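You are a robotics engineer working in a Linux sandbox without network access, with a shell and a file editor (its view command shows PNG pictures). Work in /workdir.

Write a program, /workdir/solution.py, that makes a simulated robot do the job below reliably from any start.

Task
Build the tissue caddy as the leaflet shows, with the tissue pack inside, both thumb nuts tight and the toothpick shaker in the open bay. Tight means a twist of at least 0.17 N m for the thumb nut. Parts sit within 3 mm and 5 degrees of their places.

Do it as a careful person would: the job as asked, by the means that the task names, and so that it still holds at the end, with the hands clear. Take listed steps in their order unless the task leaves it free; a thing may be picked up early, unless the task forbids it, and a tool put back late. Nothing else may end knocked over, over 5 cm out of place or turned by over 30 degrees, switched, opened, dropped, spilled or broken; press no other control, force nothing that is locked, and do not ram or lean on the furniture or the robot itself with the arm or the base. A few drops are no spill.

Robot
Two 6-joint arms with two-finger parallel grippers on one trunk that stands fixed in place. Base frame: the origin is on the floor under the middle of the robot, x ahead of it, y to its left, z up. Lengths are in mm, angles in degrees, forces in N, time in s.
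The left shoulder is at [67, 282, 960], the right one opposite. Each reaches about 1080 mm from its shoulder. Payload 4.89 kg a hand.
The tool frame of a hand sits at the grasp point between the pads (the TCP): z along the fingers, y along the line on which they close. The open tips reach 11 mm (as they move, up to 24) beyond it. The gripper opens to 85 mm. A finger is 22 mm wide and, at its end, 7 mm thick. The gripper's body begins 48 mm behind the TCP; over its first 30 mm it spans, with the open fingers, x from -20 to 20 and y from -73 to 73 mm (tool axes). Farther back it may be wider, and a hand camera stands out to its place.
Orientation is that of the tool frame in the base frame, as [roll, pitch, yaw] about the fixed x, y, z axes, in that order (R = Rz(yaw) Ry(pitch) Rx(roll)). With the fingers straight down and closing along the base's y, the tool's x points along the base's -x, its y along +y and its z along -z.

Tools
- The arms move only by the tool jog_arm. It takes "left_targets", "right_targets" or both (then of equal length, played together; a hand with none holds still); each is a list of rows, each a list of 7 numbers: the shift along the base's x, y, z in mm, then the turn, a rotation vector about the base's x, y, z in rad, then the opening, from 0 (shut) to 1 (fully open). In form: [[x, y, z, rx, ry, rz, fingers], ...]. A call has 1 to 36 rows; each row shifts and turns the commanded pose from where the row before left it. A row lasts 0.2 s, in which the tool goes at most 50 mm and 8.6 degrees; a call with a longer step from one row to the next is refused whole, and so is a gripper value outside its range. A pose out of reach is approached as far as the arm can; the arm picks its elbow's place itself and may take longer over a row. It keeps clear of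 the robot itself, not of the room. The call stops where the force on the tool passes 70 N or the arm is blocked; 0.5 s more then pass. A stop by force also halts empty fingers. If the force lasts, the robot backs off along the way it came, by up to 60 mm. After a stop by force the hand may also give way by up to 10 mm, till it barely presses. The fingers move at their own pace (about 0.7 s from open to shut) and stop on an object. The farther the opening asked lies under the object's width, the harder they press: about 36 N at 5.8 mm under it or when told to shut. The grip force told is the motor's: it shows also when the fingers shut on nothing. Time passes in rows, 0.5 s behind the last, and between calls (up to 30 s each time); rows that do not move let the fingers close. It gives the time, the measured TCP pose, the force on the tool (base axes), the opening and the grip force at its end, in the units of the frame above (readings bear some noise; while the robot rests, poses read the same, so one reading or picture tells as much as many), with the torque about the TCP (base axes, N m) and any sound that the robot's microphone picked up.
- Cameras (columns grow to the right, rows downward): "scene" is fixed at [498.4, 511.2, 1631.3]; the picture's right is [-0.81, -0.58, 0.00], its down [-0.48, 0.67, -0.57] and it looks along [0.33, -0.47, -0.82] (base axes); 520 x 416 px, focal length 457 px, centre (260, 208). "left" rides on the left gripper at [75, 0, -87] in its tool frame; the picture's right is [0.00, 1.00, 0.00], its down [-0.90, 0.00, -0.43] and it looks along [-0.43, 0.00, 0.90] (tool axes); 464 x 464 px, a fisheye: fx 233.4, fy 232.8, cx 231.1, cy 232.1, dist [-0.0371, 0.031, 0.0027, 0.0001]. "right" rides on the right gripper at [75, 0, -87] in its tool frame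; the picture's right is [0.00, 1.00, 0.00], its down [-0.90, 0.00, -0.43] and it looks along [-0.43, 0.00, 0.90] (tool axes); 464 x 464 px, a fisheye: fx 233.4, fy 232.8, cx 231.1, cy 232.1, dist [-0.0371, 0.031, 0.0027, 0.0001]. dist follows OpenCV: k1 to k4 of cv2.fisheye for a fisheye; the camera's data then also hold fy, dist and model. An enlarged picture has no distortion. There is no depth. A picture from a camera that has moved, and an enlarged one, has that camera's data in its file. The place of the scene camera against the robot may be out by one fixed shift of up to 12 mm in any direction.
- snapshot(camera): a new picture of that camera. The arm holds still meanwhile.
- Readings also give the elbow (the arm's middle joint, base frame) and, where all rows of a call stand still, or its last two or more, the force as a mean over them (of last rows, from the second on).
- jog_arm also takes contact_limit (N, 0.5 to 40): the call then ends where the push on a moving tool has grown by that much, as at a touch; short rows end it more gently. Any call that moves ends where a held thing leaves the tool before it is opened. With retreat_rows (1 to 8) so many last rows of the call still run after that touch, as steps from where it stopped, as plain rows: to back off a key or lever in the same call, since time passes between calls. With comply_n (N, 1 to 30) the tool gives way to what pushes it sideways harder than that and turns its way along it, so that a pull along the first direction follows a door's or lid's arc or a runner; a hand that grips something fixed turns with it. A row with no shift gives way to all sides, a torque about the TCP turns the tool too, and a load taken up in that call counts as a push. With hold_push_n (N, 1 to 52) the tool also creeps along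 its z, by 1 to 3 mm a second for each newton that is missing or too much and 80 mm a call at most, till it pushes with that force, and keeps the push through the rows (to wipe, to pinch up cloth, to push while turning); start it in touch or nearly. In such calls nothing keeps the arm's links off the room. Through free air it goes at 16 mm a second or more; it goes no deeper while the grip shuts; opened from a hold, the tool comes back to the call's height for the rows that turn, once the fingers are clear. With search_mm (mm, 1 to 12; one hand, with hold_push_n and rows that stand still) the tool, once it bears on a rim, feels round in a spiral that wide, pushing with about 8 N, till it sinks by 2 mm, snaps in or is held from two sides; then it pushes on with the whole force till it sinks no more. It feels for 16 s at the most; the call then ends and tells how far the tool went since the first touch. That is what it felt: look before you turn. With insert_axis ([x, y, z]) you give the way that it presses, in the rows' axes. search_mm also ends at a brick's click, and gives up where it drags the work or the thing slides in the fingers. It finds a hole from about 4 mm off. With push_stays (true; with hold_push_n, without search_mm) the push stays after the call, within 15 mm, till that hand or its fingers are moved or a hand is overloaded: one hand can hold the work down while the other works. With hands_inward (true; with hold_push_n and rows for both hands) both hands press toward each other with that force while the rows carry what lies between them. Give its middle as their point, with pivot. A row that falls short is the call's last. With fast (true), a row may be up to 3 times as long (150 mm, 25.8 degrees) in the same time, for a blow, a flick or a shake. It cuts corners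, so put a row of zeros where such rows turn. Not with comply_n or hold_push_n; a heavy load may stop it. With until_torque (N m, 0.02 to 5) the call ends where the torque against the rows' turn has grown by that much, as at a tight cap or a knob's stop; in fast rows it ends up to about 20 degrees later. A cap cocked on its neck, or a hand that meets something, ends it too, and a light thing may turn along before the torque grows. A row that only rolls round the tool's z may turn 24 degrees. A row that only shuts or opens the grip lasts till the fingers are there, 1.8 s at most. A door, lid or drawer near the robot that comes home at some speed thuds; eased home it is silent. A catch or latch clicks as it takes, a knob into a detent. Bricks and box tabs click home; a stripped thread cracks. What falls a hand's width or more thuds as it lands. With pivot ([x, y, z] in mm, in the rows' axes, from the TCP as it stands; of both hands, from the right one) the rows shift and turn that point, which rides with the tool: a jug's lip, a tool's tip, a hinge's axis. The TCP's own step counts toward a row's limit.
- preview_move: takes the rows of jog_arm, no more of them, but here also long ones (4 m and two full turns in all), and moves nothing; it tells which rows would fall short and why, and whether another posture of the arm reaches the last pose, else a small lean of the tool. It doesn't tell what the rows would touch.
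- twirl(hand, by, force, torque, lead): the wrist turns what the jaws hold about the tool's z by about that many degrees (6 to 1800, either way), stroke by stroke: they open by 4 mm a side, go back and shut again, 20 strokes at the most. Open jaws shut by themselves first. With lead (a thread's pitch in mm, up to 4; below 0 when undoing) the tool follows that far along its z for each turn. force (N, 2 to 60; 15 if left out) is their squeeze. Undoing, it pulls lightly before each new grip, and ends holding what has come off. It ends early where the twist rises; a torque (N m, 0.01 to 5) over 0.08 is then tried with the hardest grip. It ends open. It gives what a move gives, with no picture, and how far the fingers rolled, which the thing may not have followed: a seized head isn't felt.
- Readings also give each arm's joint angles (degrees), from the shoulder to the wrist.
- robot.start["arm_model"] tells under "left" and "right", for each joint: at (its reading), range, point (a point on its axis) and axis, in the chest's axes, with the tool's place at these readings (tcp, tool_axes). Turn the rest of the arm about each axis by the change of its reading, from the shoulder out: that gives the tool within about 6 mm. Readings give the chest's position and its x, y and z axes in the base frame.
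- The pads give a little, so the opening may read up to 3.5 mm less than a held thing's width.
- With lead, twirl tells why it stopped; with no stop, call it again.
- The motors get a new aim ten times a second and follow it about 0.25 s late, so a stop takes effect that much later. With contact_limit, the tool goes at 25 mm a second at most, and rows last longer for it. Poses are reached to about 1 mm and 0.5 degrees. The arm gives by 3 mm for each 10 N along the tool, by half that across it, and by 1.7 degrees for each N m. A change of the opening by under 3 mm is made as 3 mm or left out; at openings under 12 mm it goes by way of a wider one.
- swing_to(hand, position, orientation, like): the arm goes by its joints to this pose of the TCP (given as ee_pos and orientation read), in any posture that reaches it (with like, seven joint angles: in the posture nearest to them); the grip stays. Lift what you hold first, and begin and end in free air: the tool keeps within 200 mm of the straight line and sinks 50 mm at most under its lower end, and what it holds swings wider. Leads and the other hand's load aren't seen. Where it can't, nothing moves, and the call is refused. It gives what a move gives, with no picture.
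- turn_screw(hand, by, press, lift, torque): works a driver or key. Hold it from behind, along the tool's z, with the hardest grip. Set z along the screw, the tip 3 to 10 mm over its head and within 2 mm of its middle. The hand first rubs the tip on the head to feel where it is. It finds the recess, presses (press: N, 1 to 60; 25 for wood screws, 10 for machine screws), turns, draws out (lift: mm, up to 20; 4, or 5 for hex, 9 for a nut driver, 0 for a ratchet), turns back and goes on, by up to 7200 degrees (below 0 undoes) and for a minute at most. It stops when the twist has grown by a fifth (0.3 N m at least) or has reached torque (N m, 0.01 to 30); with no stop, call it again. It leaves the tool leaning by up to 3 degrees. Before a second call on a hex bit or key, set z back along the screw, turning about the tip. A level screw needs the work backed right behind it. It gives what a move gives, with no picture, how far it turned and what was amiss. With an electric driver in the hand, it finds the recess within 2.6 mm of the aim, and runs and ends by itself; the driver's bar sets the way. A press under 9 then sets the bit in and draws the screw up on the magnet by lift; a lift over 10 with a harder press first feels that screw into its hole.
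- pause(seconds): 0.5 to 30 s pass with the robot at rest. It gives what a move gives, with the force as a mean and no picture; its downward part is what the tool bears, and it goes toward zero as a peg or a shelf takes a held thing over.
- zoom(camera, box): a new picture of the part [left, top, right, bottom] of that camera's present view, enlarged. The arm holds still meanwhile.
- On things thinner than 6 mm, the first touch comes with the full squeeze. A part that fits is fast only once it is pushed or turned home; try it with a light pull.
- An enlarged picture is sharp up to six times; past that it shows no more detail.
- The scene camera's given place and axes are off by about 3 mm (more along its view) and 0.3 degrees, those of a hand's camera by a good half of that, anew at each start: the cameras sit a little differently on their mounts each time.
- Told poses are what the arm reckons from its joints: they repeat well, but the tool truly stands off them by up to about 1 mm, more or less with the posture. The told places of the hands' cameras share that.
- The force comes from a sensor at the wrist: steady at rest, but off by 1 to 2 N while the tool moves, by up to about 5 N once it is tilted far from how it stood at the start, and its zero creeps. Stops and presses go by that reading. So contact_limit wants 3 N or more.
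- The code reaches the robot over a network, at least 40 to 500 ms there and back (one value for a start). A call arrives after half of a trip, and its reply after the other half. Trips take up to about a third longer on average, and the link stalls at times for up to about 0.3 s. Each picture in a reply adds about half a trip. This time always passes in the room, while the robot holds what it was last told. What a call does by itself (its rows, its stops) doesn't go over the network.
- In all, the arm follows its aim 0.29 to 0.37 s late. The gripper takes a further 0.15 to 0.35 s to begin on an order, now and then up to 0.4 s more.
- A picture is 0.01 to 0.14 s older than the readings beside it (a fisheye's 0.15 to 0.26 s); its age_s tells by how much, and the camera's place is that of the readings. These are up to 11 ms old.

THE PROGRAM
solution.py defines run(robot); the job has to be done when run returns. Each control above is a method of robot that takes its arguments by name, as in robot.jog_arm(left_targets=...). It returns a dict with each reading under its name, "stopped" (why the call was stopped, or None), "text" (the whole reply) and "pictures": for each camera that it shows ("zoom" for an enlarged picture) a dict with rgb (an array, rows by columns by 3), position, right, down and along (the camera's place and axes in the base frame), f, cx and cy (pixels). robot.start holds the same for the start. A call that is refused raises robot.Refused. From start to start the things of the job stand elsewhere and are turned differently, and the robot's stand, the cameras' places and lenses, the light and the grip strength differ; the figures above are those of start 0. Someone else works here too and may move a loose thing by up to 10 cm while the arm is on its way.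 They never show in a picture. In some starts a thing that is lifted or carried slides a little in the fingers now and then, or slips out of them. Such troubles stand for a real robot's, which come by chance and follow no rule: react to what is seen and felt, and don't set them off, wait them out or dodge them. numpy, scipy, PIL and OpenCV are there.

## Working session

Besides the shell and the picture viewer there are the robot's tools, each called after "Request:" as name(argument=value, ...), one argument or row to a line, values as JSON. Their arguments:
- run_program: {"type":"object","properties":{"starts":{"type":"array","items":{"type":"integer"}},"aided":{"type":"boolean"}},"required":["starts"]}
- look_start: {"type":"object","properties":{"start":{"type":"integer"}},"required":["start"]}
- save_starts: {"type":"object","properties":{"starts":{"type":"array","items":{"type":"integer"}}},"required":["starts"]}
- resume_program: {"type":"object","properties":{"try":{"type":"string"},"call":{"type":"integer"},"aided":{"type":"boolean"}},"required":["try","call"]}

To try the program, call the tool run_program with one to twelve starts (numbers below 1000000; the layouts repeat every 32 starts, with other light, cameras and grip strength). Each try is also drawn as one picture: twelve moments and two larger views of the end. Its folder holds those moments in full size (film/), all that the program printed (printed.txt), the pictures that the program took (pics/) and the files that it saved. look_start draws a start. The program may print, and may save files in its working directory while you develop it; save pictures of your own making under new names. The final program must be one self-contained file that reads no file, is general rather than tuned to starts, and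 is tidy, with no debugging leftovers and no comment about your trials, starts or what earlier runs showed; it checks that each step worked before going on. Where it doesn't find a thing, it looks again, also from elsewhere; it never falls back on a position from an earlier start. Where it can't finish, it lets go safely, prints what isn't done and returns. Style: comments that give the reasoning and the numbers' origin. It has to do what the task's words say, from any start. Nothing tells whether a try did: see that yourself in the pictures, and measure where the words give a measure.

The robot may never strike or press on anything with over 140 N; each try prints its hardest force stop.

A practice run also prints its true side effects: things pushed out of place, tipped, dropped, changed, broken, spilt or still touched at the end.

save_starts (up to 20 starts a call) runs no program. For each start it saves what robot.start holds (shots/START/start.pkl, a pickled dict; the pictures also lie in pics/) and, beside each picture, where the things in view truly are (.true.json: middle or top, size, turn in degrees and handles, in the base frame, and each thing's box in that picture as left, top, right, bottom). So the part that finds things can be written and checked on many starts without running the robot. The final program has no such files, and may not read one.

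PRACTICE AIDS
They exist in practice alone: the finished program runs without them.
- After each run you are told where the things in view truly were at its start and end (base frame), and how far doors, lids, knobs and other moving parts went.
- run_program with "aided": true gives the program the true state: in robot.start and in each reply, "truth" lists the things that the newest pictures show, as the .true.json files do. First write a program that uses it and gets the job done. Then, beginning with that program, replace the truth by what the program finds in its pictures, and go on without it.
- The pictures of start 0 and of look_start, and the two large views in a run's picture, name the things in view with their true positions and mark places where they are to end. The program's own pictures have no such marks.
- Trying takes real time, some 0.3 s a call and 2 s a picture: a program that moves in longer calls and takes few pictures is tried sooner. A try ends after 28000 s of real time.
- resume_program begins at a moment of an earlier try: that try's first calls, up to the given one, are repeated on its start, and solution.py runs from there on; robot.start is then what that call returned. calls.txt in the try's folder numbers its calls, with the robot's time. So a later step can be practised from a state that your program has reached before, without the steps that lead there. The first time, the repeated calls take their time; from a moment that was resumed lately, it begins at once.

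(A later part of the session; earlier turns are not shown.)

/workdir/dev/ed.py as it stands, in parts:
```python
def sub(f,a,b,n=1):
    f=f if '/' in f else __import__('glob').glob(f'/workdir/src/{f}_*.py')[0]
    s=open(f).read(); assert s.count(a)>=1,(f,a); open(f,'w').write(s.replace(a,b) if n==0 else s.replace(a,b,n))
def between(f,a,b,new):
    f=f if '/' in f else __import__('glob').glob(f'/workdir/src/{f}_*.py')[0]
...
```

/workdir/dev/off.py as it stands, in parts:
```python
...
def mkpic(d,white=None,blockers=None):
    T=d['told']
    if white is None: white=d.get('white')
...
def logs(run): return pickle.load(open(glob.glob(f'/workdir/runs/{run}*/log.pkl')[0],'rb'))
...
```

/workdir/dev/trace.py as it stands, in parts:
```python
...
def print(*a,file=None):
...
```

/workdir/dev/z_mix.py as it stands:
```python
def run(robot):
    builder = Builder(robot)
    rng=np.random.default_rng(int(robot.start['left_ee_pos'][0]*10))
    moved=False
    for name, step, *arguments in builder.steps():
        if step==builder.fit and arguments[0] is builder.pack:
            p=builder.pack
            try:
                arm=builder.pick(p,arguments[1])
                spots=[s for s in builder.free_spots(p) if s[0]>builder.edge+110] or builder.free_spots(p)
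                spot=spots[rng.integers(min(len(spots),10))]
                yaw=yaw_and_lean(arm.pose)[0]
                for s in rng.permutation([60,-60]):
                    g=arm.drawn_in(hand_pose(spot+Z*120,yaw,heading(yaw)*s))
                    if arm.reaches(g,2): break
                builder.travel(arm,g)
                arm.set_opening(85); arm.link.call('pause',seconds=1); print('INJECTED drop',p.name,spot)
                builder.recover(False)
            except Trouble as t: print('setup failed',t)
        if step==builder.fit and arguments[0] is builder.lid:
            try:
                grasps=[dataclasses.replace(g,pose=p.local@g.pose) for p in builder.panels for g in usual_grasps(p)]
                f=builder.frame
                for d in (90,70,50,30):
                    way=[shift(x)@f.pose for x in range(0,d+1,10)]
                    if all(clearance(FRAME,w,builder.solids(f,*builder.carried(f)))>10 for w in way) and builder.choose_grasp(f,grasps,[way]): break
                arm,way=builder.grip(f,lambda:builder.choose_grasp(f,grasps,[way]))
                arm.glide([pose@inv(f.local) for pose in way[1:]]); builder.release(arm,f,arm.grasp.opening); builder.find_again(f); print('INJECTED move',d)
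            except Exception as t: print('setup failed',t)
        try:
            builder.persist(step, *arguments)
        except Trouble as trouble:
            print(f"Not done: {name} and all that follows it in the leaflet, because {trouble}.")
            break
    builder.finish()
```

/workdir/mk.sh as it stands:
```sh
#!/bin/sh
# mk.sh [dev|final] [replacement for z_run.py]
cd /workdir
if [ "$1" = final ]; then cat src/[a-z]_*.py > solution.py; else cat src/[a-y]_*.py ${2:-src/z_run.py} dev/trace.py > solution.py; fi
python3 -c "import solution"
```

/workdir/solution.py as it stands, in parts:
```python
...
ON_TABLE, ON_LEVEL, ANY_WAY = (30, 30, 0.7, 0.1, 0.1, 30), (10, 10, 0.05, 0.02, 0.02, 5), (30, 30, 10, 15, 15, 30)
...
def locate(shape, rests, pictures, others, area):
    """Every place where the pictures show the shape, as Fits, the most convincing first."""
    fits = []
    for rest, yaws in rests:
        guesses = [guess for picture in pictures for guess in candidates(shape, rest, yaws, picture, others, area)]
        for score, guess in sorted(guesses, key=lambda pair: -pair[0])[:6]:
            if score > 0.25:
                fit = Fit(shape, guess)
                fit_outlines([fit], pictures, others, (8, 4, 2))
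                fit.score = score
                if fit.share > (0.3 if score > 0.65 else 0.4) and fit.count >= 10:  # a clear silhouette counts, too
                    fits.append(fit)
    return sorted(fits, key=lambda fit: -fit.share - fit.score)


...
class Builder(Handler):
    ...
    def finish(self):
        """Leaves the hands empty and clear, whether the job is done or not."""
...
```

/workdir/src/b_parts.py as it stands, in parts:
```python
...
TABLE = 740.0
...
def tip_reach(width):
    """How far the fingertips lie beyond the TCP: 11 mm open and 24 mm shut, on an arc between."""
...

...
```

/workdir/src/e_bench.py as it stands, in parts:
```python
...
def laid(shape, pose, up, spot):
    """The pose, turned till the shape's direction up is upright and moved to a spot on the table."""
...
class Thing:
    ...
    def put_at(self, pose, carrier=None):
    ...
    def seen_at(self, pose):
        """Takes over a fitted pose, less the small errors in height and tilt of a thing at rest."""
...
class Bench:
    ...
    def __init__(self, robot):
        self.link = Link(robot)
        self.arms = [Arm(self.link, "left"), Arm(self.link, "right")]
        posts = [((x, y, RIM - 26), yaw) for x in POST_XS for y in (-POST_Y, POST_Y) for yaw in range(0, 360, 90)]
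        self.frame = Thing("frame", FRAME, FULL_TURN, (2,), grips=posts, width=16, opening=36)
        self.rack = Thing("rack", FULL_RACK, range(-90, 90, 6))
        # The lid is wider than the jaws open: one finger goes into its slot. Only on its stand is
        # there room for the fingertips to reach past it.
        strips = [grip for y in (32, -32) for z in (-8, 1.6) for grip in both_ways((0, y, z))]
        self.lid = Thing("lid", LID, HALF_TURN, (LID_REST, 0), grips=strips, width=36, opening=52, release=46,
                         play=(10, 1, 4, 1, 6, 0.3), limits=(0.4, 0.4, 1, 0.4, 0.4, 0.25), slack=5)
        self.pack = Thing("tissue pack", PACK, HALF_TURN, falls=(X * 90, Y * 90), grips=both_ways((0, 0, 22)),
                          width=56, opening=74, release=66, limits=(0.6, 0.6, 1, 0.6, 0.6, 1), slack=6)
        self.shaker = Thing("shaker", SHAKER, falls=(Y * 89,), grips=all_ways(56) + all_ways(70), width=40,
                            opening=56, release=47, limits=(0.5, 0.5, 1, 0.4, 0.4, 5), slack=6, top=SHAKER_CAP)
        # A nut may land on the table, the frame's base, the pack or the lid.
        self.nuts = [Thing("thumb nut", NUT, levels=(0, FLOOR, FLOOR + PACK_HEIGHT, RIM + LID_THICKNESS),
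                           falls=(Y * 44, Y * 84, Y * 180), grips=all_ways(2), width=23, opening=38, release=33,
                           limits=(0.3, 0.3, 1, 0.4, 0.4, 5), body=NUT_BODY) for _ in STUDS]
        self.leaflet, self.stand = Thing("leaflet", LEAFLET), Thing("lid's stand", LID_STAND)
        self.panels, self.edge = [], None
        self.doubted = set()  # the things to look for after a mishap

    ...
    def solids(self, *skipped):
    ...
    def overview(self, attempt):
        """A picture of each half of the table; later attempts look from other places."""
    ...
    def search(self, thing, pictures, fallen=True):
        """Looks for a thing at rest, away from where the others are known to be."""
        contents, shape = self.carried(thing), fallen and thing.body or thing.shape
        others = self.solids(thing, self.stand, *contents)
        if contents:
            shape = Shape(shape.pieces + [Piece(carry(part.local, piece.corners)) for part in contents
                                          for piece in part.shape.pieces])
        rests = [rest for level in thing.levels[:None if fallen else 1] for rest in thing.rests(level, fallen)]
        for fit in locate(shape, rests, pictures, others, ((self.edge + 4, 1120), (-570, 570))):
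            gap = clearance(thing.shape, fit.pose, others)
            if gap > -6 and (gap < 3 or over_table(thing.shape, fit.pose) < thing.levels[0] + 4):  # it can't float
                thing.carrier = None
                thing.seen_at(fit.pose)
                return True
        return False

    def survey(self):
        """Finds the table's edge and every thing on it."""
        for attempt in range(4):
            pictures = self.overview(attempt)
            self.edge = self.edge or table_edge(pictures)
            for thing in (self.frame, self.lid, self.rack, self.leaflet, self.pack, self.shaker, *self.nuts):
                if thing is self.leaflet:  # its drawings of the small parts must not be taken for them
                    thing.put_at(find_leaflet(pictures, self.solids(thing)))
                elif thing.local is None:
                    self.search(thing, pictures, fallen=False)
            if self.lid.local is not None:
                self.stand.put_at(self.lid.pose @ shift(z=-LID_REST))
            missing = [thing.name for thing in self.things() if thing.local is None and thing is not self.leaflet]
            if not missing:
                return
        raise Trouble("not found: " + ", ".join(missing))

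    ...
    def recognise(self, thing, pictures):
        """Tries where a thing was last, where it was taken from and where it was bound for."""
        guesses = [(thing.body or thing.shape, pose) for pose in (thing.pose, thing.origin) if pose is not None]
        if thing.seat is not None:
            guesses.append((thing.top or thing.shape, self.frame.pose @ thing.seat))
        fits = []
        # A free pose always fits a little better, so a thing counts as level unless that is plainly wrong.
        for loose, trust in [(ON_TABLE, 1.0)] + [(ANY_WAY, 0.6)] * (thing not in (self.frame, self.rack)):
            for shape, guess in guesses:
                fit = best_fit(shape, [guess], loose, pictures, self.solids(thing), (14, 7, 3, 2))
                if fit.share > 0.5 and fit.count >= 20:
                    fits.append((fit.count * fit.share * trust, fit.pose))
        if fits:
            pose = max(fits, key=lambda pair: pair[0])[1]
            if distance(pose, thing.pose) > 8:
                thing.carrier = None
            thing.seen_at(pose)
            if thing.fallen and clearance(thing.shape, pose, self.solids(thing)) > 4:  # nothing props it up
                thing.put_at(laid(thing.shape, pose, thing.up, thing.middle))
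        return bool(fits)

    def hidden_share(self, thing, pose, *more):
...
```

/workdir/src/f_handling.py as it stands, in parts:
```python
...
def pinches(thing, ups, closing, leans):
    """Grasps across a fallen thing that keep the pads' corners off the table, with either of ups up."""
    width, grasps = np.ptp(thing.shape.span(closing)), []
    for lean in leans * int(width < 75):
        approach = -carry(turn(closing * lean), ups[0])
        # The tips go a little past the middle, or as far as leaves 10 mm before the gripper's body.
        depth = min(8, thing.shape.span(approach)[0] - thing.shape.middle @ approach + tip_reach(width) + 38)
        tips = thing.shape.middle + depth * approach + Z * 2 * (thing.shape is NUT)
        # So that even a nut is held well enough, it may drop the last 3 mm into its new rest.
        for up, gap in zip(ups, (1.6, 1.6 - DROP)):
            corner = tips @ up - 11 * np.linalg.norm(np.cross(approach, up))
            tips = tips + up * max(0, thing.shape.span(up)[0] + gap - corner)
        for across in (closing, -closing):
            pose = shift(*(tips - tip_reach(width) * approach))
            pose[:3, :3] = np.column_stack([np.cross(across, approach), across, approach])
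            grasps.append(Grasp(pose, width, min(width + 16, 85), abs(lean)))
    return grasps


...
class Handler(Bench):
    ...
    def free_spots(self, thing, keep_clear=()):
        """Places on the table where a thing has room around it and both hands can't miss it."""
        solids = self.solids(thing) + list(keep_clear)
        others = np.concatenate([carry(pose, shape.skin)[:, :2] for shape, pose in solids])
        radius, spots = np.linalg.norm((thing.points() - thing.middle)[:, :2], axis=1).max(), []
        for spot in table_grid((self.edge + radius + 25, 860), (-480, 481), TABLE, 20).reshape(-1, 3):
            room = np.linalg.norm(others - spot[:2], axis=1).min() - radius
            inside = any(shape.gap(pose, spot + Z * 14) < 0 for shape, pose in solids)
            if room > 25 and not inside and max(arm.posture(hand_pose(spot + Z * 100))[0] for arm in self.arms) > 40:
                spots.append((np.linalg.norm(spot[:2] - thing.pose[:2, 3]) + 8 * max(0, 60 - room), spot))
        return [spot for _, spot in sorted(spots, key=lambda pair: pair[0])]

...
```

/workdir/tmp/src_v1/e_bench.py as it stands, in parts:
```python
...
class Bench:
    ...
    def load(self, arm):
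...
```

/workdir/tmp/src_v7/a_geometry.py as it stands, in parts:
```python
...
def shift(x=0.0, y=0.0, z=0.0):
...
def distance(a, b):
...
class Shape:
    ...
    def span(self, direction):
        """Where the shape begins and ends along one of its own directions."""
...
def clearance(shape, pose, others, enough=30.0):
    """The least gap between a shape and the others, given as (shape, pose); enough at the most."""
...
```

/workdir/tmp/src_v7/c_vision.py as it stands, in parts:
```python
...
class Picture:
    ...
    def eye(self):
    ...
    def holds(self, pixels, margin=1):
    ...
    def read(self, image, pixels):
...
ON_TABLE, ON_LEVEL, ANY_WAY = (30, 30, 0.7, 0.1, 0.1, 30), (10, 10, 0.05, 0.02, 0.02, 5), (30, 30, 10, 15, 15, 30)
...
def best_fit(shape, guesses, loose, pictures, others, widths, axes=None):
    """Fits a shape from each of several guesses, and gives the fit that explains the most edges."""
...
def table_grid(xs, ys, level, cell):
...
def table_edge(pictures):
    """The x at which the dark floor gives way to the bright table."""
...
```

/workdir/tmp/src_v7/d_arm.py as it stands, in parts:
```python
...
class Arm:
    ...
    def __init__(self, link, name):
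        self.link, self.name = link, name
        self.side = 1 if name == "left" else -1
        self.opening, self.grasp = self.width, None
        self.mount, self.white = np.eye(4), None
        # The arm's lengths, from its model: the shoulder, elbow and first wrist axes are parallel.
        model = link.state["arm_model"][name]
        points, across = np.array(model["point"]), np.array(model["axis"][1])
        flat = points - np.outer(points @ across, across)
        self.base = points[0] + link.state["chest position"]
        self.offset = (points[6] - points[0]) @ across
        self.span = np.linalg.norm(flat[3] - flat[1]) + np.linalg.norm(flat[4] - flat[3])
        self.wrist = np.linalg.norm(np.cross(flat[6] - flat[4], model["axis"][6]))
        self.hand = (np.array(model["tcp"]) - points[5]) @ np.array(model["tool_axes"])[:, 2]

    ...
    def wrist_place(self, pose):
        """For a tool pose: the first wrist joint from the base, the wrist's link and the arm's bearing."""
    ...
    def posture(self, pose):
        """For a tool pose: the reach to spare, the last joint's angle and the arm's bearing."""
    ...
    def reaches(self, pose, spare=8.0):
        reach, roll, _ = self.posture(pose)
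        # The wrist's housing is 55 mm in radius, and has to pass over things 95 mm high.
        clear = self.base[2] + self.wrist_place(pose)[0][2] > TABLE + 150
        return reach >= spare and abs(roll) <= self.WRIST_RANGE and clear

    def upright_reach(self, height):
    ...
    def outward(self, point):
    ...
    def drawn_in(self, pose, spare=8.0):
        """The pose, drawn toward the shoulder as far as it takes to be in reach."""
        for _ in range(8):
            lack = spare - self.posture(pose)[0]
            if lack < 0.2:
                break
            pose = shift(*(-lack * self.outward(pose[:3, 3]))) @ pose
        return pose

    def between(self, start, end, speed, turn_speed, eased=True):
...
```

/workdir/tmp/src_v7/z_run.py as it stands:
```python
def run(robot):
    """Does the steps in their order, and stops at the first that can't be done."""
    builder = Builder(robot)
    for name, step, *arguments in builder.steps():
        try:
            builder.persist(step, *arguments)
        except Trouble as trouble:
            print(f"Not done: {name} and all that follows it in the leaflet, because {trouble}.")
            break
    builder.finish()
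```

View /workdir/tmp/a.png

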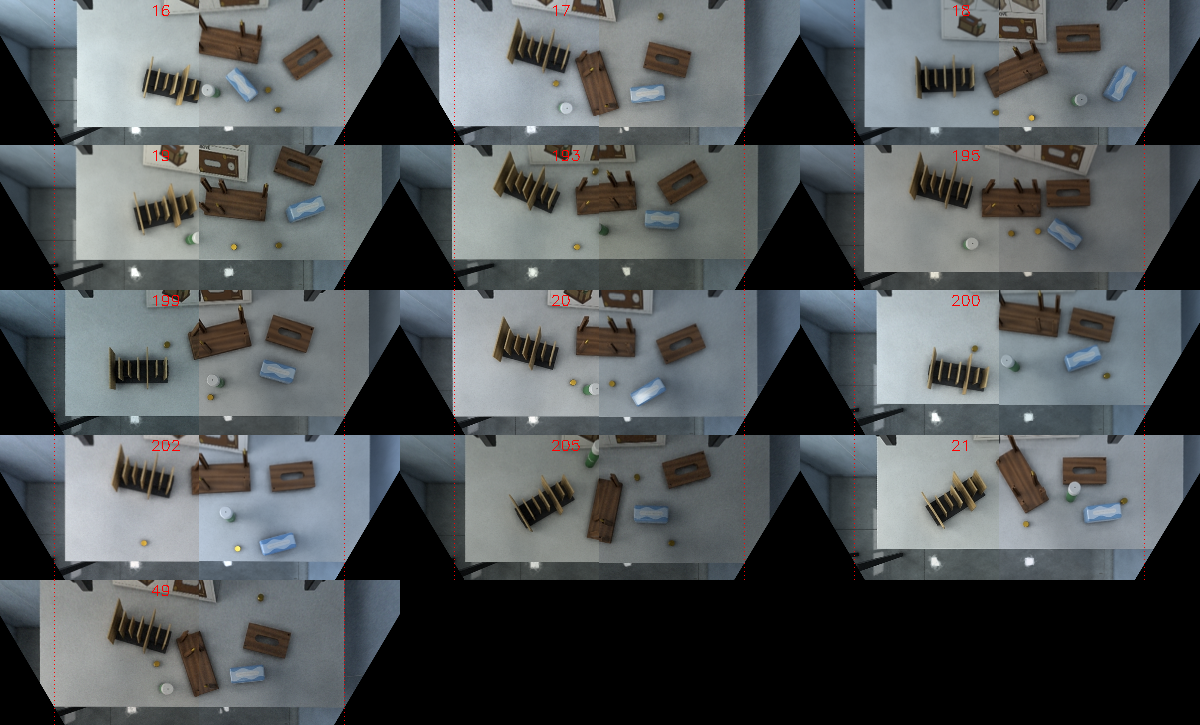

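```bash
cd /workdir && cat dev/ed.py && cat > tmp/e.py <<'E'
import sys; sys.path.insert(0,'/workdir/dev')
from ed import *
between('c','def table_edge(pictures):','def find_leaflet','''def table_edges(pictures):
    """The x of the table's front, and the y of its right and left ends: it is brighter than what lies beyond."""
    def steepest(spans, axis, inward):
        grid, rises = table_grid(*spans, TABLE, 2), 0
        for picture in pictures:
            pixels = picture.pixels(grid)
            rise = gaussian_filter1d(picture.read(picture.logs[..., 1], pixels), 1.5, axis=axis, order=1)
            rises += np.clip(inward * rise, 0, 0.05) * picture.holds(pixels)
        return spans[axis][0] + 2.0 * rises.sum(1 - axis).argmax()

    return (steepest(((520, 720), (-400, 400)), 0, 1), steepest(((700, 1000), (-780, -500)), 1, 1),
            steepest(((700, 1000), (440, 720)), 1, -1))


''')
E
python3 tmp/e.py; sed -n '/def table_edges/,/def find_leaflet/p' src/c_vision.py | head -30; cat > tmp/w.py <<'E'
exec(open('/workdir/dev/off.py').read())
o=[]
for d in sorted(glob.glob('runs/03[0-4]_start*')):
    try: L=pickle.load(open(d+'/log.pkl','rb'))
    except Exception: continue
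    e=table_edges([mkpic(L[k]) for k in (0,1)]); o.append(f"{d.split('start')[1]}:{e[0]:.0f},{e[1]:.0f},{e[2]:.0f},w{e[2]-e[1]:.0f}")
print(*o)
E
python3 tmp/w.py
```

```text
def sub(f,a,b,n=1):
    f=f if '/' in f else __import__('glob').glob(f'/workdir/src/{f}_*.py')[0]
    s=open(f).read(); assert s.count(a)>=1,(f,a); open(f,'w').write(s.replace(a,b) if n==0 else s.replace(a,b,n))
def between(f,a,b,new):
    f=f if '/' in f else __import__('glob').glob(f'/workdir/src/{f}_*.py')[0]
    s=open(f).read(); i=s.index(a); j=s.index(b,i+1) if b else len(s); open(f,'w').write(s[:i]+new+s[j:])
def table_edges(pictures):
    """The x of the table's front, and the y of its right and left ends: it is brighter than what lies beyond."""
    def steepest(spans, axis, inward):
        grid, rises = table_grid(*spans, TABLE, 2), 0
        for picture in pictures:
            pixels = picture.pixels(grid)
            rise = gaussian_filter1d(picture.read(picture.logs[..., 1], pixels), 1.5, axis=axis, order=1)
            rises += np.clip(inward * rise, 0, 0.05) * picture.holds(pixels)
        return spans[axis][0] + 2.0 * rises.sum(1 - axis).argmax()

    return (steepest(((520, 720), (-400, 400)), 0, 1), steepest(((700, 1000), (-780, -500)), 1, 1),
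            steepest(((700, 1000), (440, 720)), 1, -1))


def find_leaflet(pictures, others):
100:642,-724,488,w1212 101:592,-678,542,w1220 109:592,-674,540,w1214 110:592,-630,582,w1212 98:588,-676,540,w1216 128:594,-586,636,w1222 129:642,-632,584,w1216 130:592,-678,536,w1214 131:594,-670,540,w1210 132:644,-734,488,w1222 133:590,-676,538,w1214 134:590,-674,536,w1210 135:592,-674,540,w1214 136:642,-728,488,w1216 137:590,-632,586,w1218 138:592,-674,542,w1216 141:590,-680,542,w1222 137:590,-634,586,w1220 160:592,-584,632,w1216 161:640,-636,584,w1220 162:592,-670,544,w1214 163:592,-670,534,w1204 164:642,-722,486,w1208 165:594,-678,534,w1212 166:590,-682,538,w1220 171:592,-634,588,w1222 172:590,-676,538,w1214 174:590,-632,588,w1220 175:590,-582,634,w1216 16:592,-722,488,w1210 17:592,-582,640,w1222 18:590,-676,536,w1212 19:642,-726,492,w1218 193:644,-636,588,w1224 195:590,-678,540,w1218 199:594,-674,534,w1208 20:592,-634,586,w1220 200:640,-724,490,w1214 202:594,-676,536,w1212 205:588,-678,536,w1214 21:644,-732,488,w1220 226:592,-680,532,w1212 231:592,-674,538,w1212 48:592,-726,492,w1218 49:590,-582,636,w1218 50:590,-676,536,w1212 51:644,-730,488,w1218 52:592,-632,586,w1218 53:640,-724,490,w1214
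```

```bash
cd /workdir && cat > tmp/e.py <<'E'
import sys; sys.path.insert(0,'/workdir/dev')
from ed import *
sub('d','''        self.mount, self.white = np.eye(4), None
''','''        self.mount, self.white = np.eye(4), None
        self.least_y = -np.inf  # of the forearm's end, once it is known where the wall is
''')
sub('d','''        reach, roll, _ = self.posture(pose)
        # The wrist's housing is 55 mm in radius, and has to pass over things 95 mm high.
        clear = self.base[2] + self.wrist_place(pose)[0][2] > TABLE + 150
        return reach >= spare and abs(roll) <= self.WRIST_RANGE and clear
''','''        reach, roll, _ = self.posture(pose)
        _, y, z = self.base + self.wrist_place(pose)[0]
        # The wrist's housing is 55 mm in radius, and has to pass over things 95 mm high.
        return reach >= spare and abs(roll) <= self.WRIST_RANGE and z > TABLE + 150 and y > self.least_y - 1
''')
sub('d','''        """The pose, drawn toward the shoulder as far as it takes to be in reach."""
        for _ in range(8):
            lack = spare - self.posture(pose)[0]
            if lack < 0.2:
                break
            pose = shift(*(-lack * self.outward(pose[:3, 3]))) @ pose
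        return pose
''','''        """The pose, drawn toward the shoulder and away from the wall as far as it takes to be in reach."""
        for _ in range(8):
            lack = max(0, spare - self.posture(pose)[0])
            beyond = max(0, self.least_y - self.base[1] - self.wrist_place(pose)[0][1])
            if lack + beyond < 0.2:
                break
            pose = shift(*(beyond * Y - lack * self.outward(pose[:3, 3]))) @ pose
        return pose
''')
sub('e','''        self.panels, self.edge = [], None
''','''        self.panels = []
        self.edge, self.ends = None, None  # the x of the table's front, and the y of its right and left ends
''')
sub('e','''((self.edge + 4, 1120), (-570, 570))''','''((self.edge + 4, 1120), self.ends + [6, -6])''')
sub('e','''        """Finds the table's edge and every thing on it."""
        for attempt in range(4):
            pictures = self.overview(attempt)
            self.edge = self.edge or table_edge(pictures)
''','''        """Finds the table's edges and every thing on it."""
        for attempt in range(4):
            pictures = self.overview(attempt)
            if not attempt:
                self.edge, self.ends = table_edges(pictures)
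                # A wall stands 110 mm beyond the right end, and the forearm is 60 mm in radius.
                self.arms[1].least_y = self.ends[0] - 20
''')
sub('c','''    return (steepest(((520, 720), (-400, 400)), 0, 1), steepest(((700, 1000), (-780, -500)), 1, 1),
            steepest(((700, 1000), (440, 720)), 1, -1))
''','''    ends = [steepest(((700, 1000), (-780, -500)), 1, 1), steepest(((700, 1000), (440, 720)), 1, -1)]
    return steepest(((520, 720), (-400, 400)), 0, 1), np.array(ends)
''')
sub('f','''        for spot in table_grid((self.edge + radius + 25, 860), (-480, 481), TABLE, 20).reshape(-1, 3):
''','''        across = np.clip(self.ends + [radius + 60, -radius - 25], -480, 480)  # a hand can't lean toward the wall
        for spot in table_grid((self.edge + radius + 25, 860), across, TABLE, 20).reshape(-1, 3):
''')
sub('f','''        # The tips go a little past the middle, or as far as leaves 10 mm before the gripper's body.
        depth = min(8, thing.shape.span(approach)[0] - thing.shape.middle @ approach + tip_reach(width) + 38)
''','''        # The tips go a little past the middle, but 50 mm deep at the most: there the fingers' links close in.
        depth = min(8, thing.shape.span(approach)[0] - thing.shape.middle @ approach + 50)
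''')
sub('e','''                    fits.append((fit.count * fit.share * trust, fit.pose))
        if fits:
            pose = max(fits, key=lambda pair: pair[0])[1]
            if distance(pose, thing.pose) > 8:
                thing.carrier = None
            thing.seen_at(pose)
            if thing.fallen and clearance(thing.shape, pose, self.solids(thing)) > 4:  # nothing props it up
                thing.put_at(laid(thing.shape, pose, thing.up, thing.middle))
        return bool(fits)
''','''                    fits.append((fit.count * fit.share * trust, fit))
        if not fits:
            return False
        fit = max(fits, key=lambda pair: pair[0])[1]
        if distance(fit.pose, thing.pose) > 8:
            thing.carrier = None
        thing.seen_at(fit.pose)
        if thing.falls and clearance(thing.shape, thing.pose, self.solids(thing)) > 4:  # nothing props it up
            rest = laid(thing.shape, thing.pose, thing.up, thing.middle)
            fit = best_fit(fit.shape, [rest], ON_TABLE, pictures, self.solids(thing), (14, 7, 3, 2))
            thing.seen_at(fit.pose)
        return fit.share > 0.5
''')
E
python3 tmp/e.py && grep -n "self.edge" src/*.py
```

```text
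src/a_geometry.py:187:            self.edges = np.concatenate(list(sampled.values()))
src/e_bench.py:140:        self.edge, self.ends = None, None  # the x of the table's front, and the y of its right and left ends
src/e_bench.py:185:        goal = hand_pose((self.edge + 110, arm.side * 420, 980) if self.carried(arm) else (520, arm.side * 400, 1000))
src/e_bench.py:218:        for fit in locate(shape, rests, pictures, others, ((self.edge + 4, 1120), self.ends + [6, -6])):
src/e_bench.py:231:                self.edge, self.ends = table_edges(pictures)
src/f_handling.py:219:        for spot in table_grid((self.edge + radius + 25, 860), across, TABLE, 20).reshape(-1, 3):
src/f_handling.py:376:        overhang = self.edge + 119 * np.abs(turns.real) + 54 * np.abs(turns.imag) - middles.real
```

```bash
cd /workdir && cat > tmp/e.py <<'E'
import sys; sys.path.insert(0,'/workdir/dev')
from ed import *
sub('e','''        fits = []
        # A free pose always fits a little better, so a thing counts as level unless that is plainly wrong.
        for loose, trust in [(ON_TABLE, 1.0)] + [(ANY_WAY, 0.6)] * (thing not in (self.frame, self.rack)):
''','''        fits, may_tilt = [], thing not in (self.frame, self.rack)
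        # A free pose always fits a little better, so a thing counts as level unless that is plainly wrong.
        for loose, trust in [(ON_TABLE, 1.0)] + [(ANY_WAY, 0.6)] * may_tilt:
''')
sub('e','if thing.falls and clearance(','if may_tilt and clearance(')
s=open('/workdir/dev/z_mix.py').read()
i=s.index("        if step==builder.fit and arguments[0] is builder.lid"); j=s.index("        try:\n            builder.persist")
s=s[:i]+s[j:]
s=s.replace("    builder.finish()","        if name=='the tissue pack': break\n    builder.finish()").replace("        if step==builder.fit and arguments[0] is builder.pack:","        if 'cross' in name: continue\n        if step==builder.fit and arguments[0] is builder.pack:")
s=s.replace("spot=spots[rng.integers(min(len(spots),10))]","spots.sort(key=lambda s:s[1]); spot=spots[rng.integers(min(len(spots),10))]+[0,50,0]")
open('/workdir/dev/z_pack.py','w').write(s)
E
python3 tmp/e.py && cat dev/z_pack.py && ./mk.sh dev dev/z_pack.py && python3 -c "import ast;ast.parse(open('solution.py').read())"
```

```text
def run(robot):
    builder = Builder(robot)
    rng=np.random.default_rng(int(robot.start['left_ee_pos'][0]*10))
    moved=False
    for name, step, *arguments in builder.steps():
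        if 'cross' in name: continue
        if step==builder.fit and arguments[0] is builder.pack:
            p=builder.pack
            try:
                arm=builder.pick(p,arguments[1])
                spots=[s for s in builder.free_spots(p) if s[0]>builder.edge+110] or builder.free_spots(p)
                spots.sort(key=lambda s:s[1]); spot=spots[rng.integers(min(len(spots),10))]+[0,50,0]
                yaw=yaw_and_lean(arm.pose)[0]
                for s in rng.permutation([60,-60]):
                    g=arm.drawn_in(hand_pose(spot+Z*120,yaw,heading(yaw)*s))
                    if arm.reaches(g,2): break
                builder.travel(arm,g)
                arm.set_opening(85); arm.link.call('pause',seconds=1); print('INJECTED drop',p.name,spot)
                builder.recover(False)
            except Trouble as t: print('setup failed',t)
        try:
            builder.persist(step, *arguments)
        except Trouble as trouble:
            print(f"Not done: {name} and all that follows it in the leaflet, because {trouble}.")
            break
        if name=='the tissue pack': break
    builder.finish()
```

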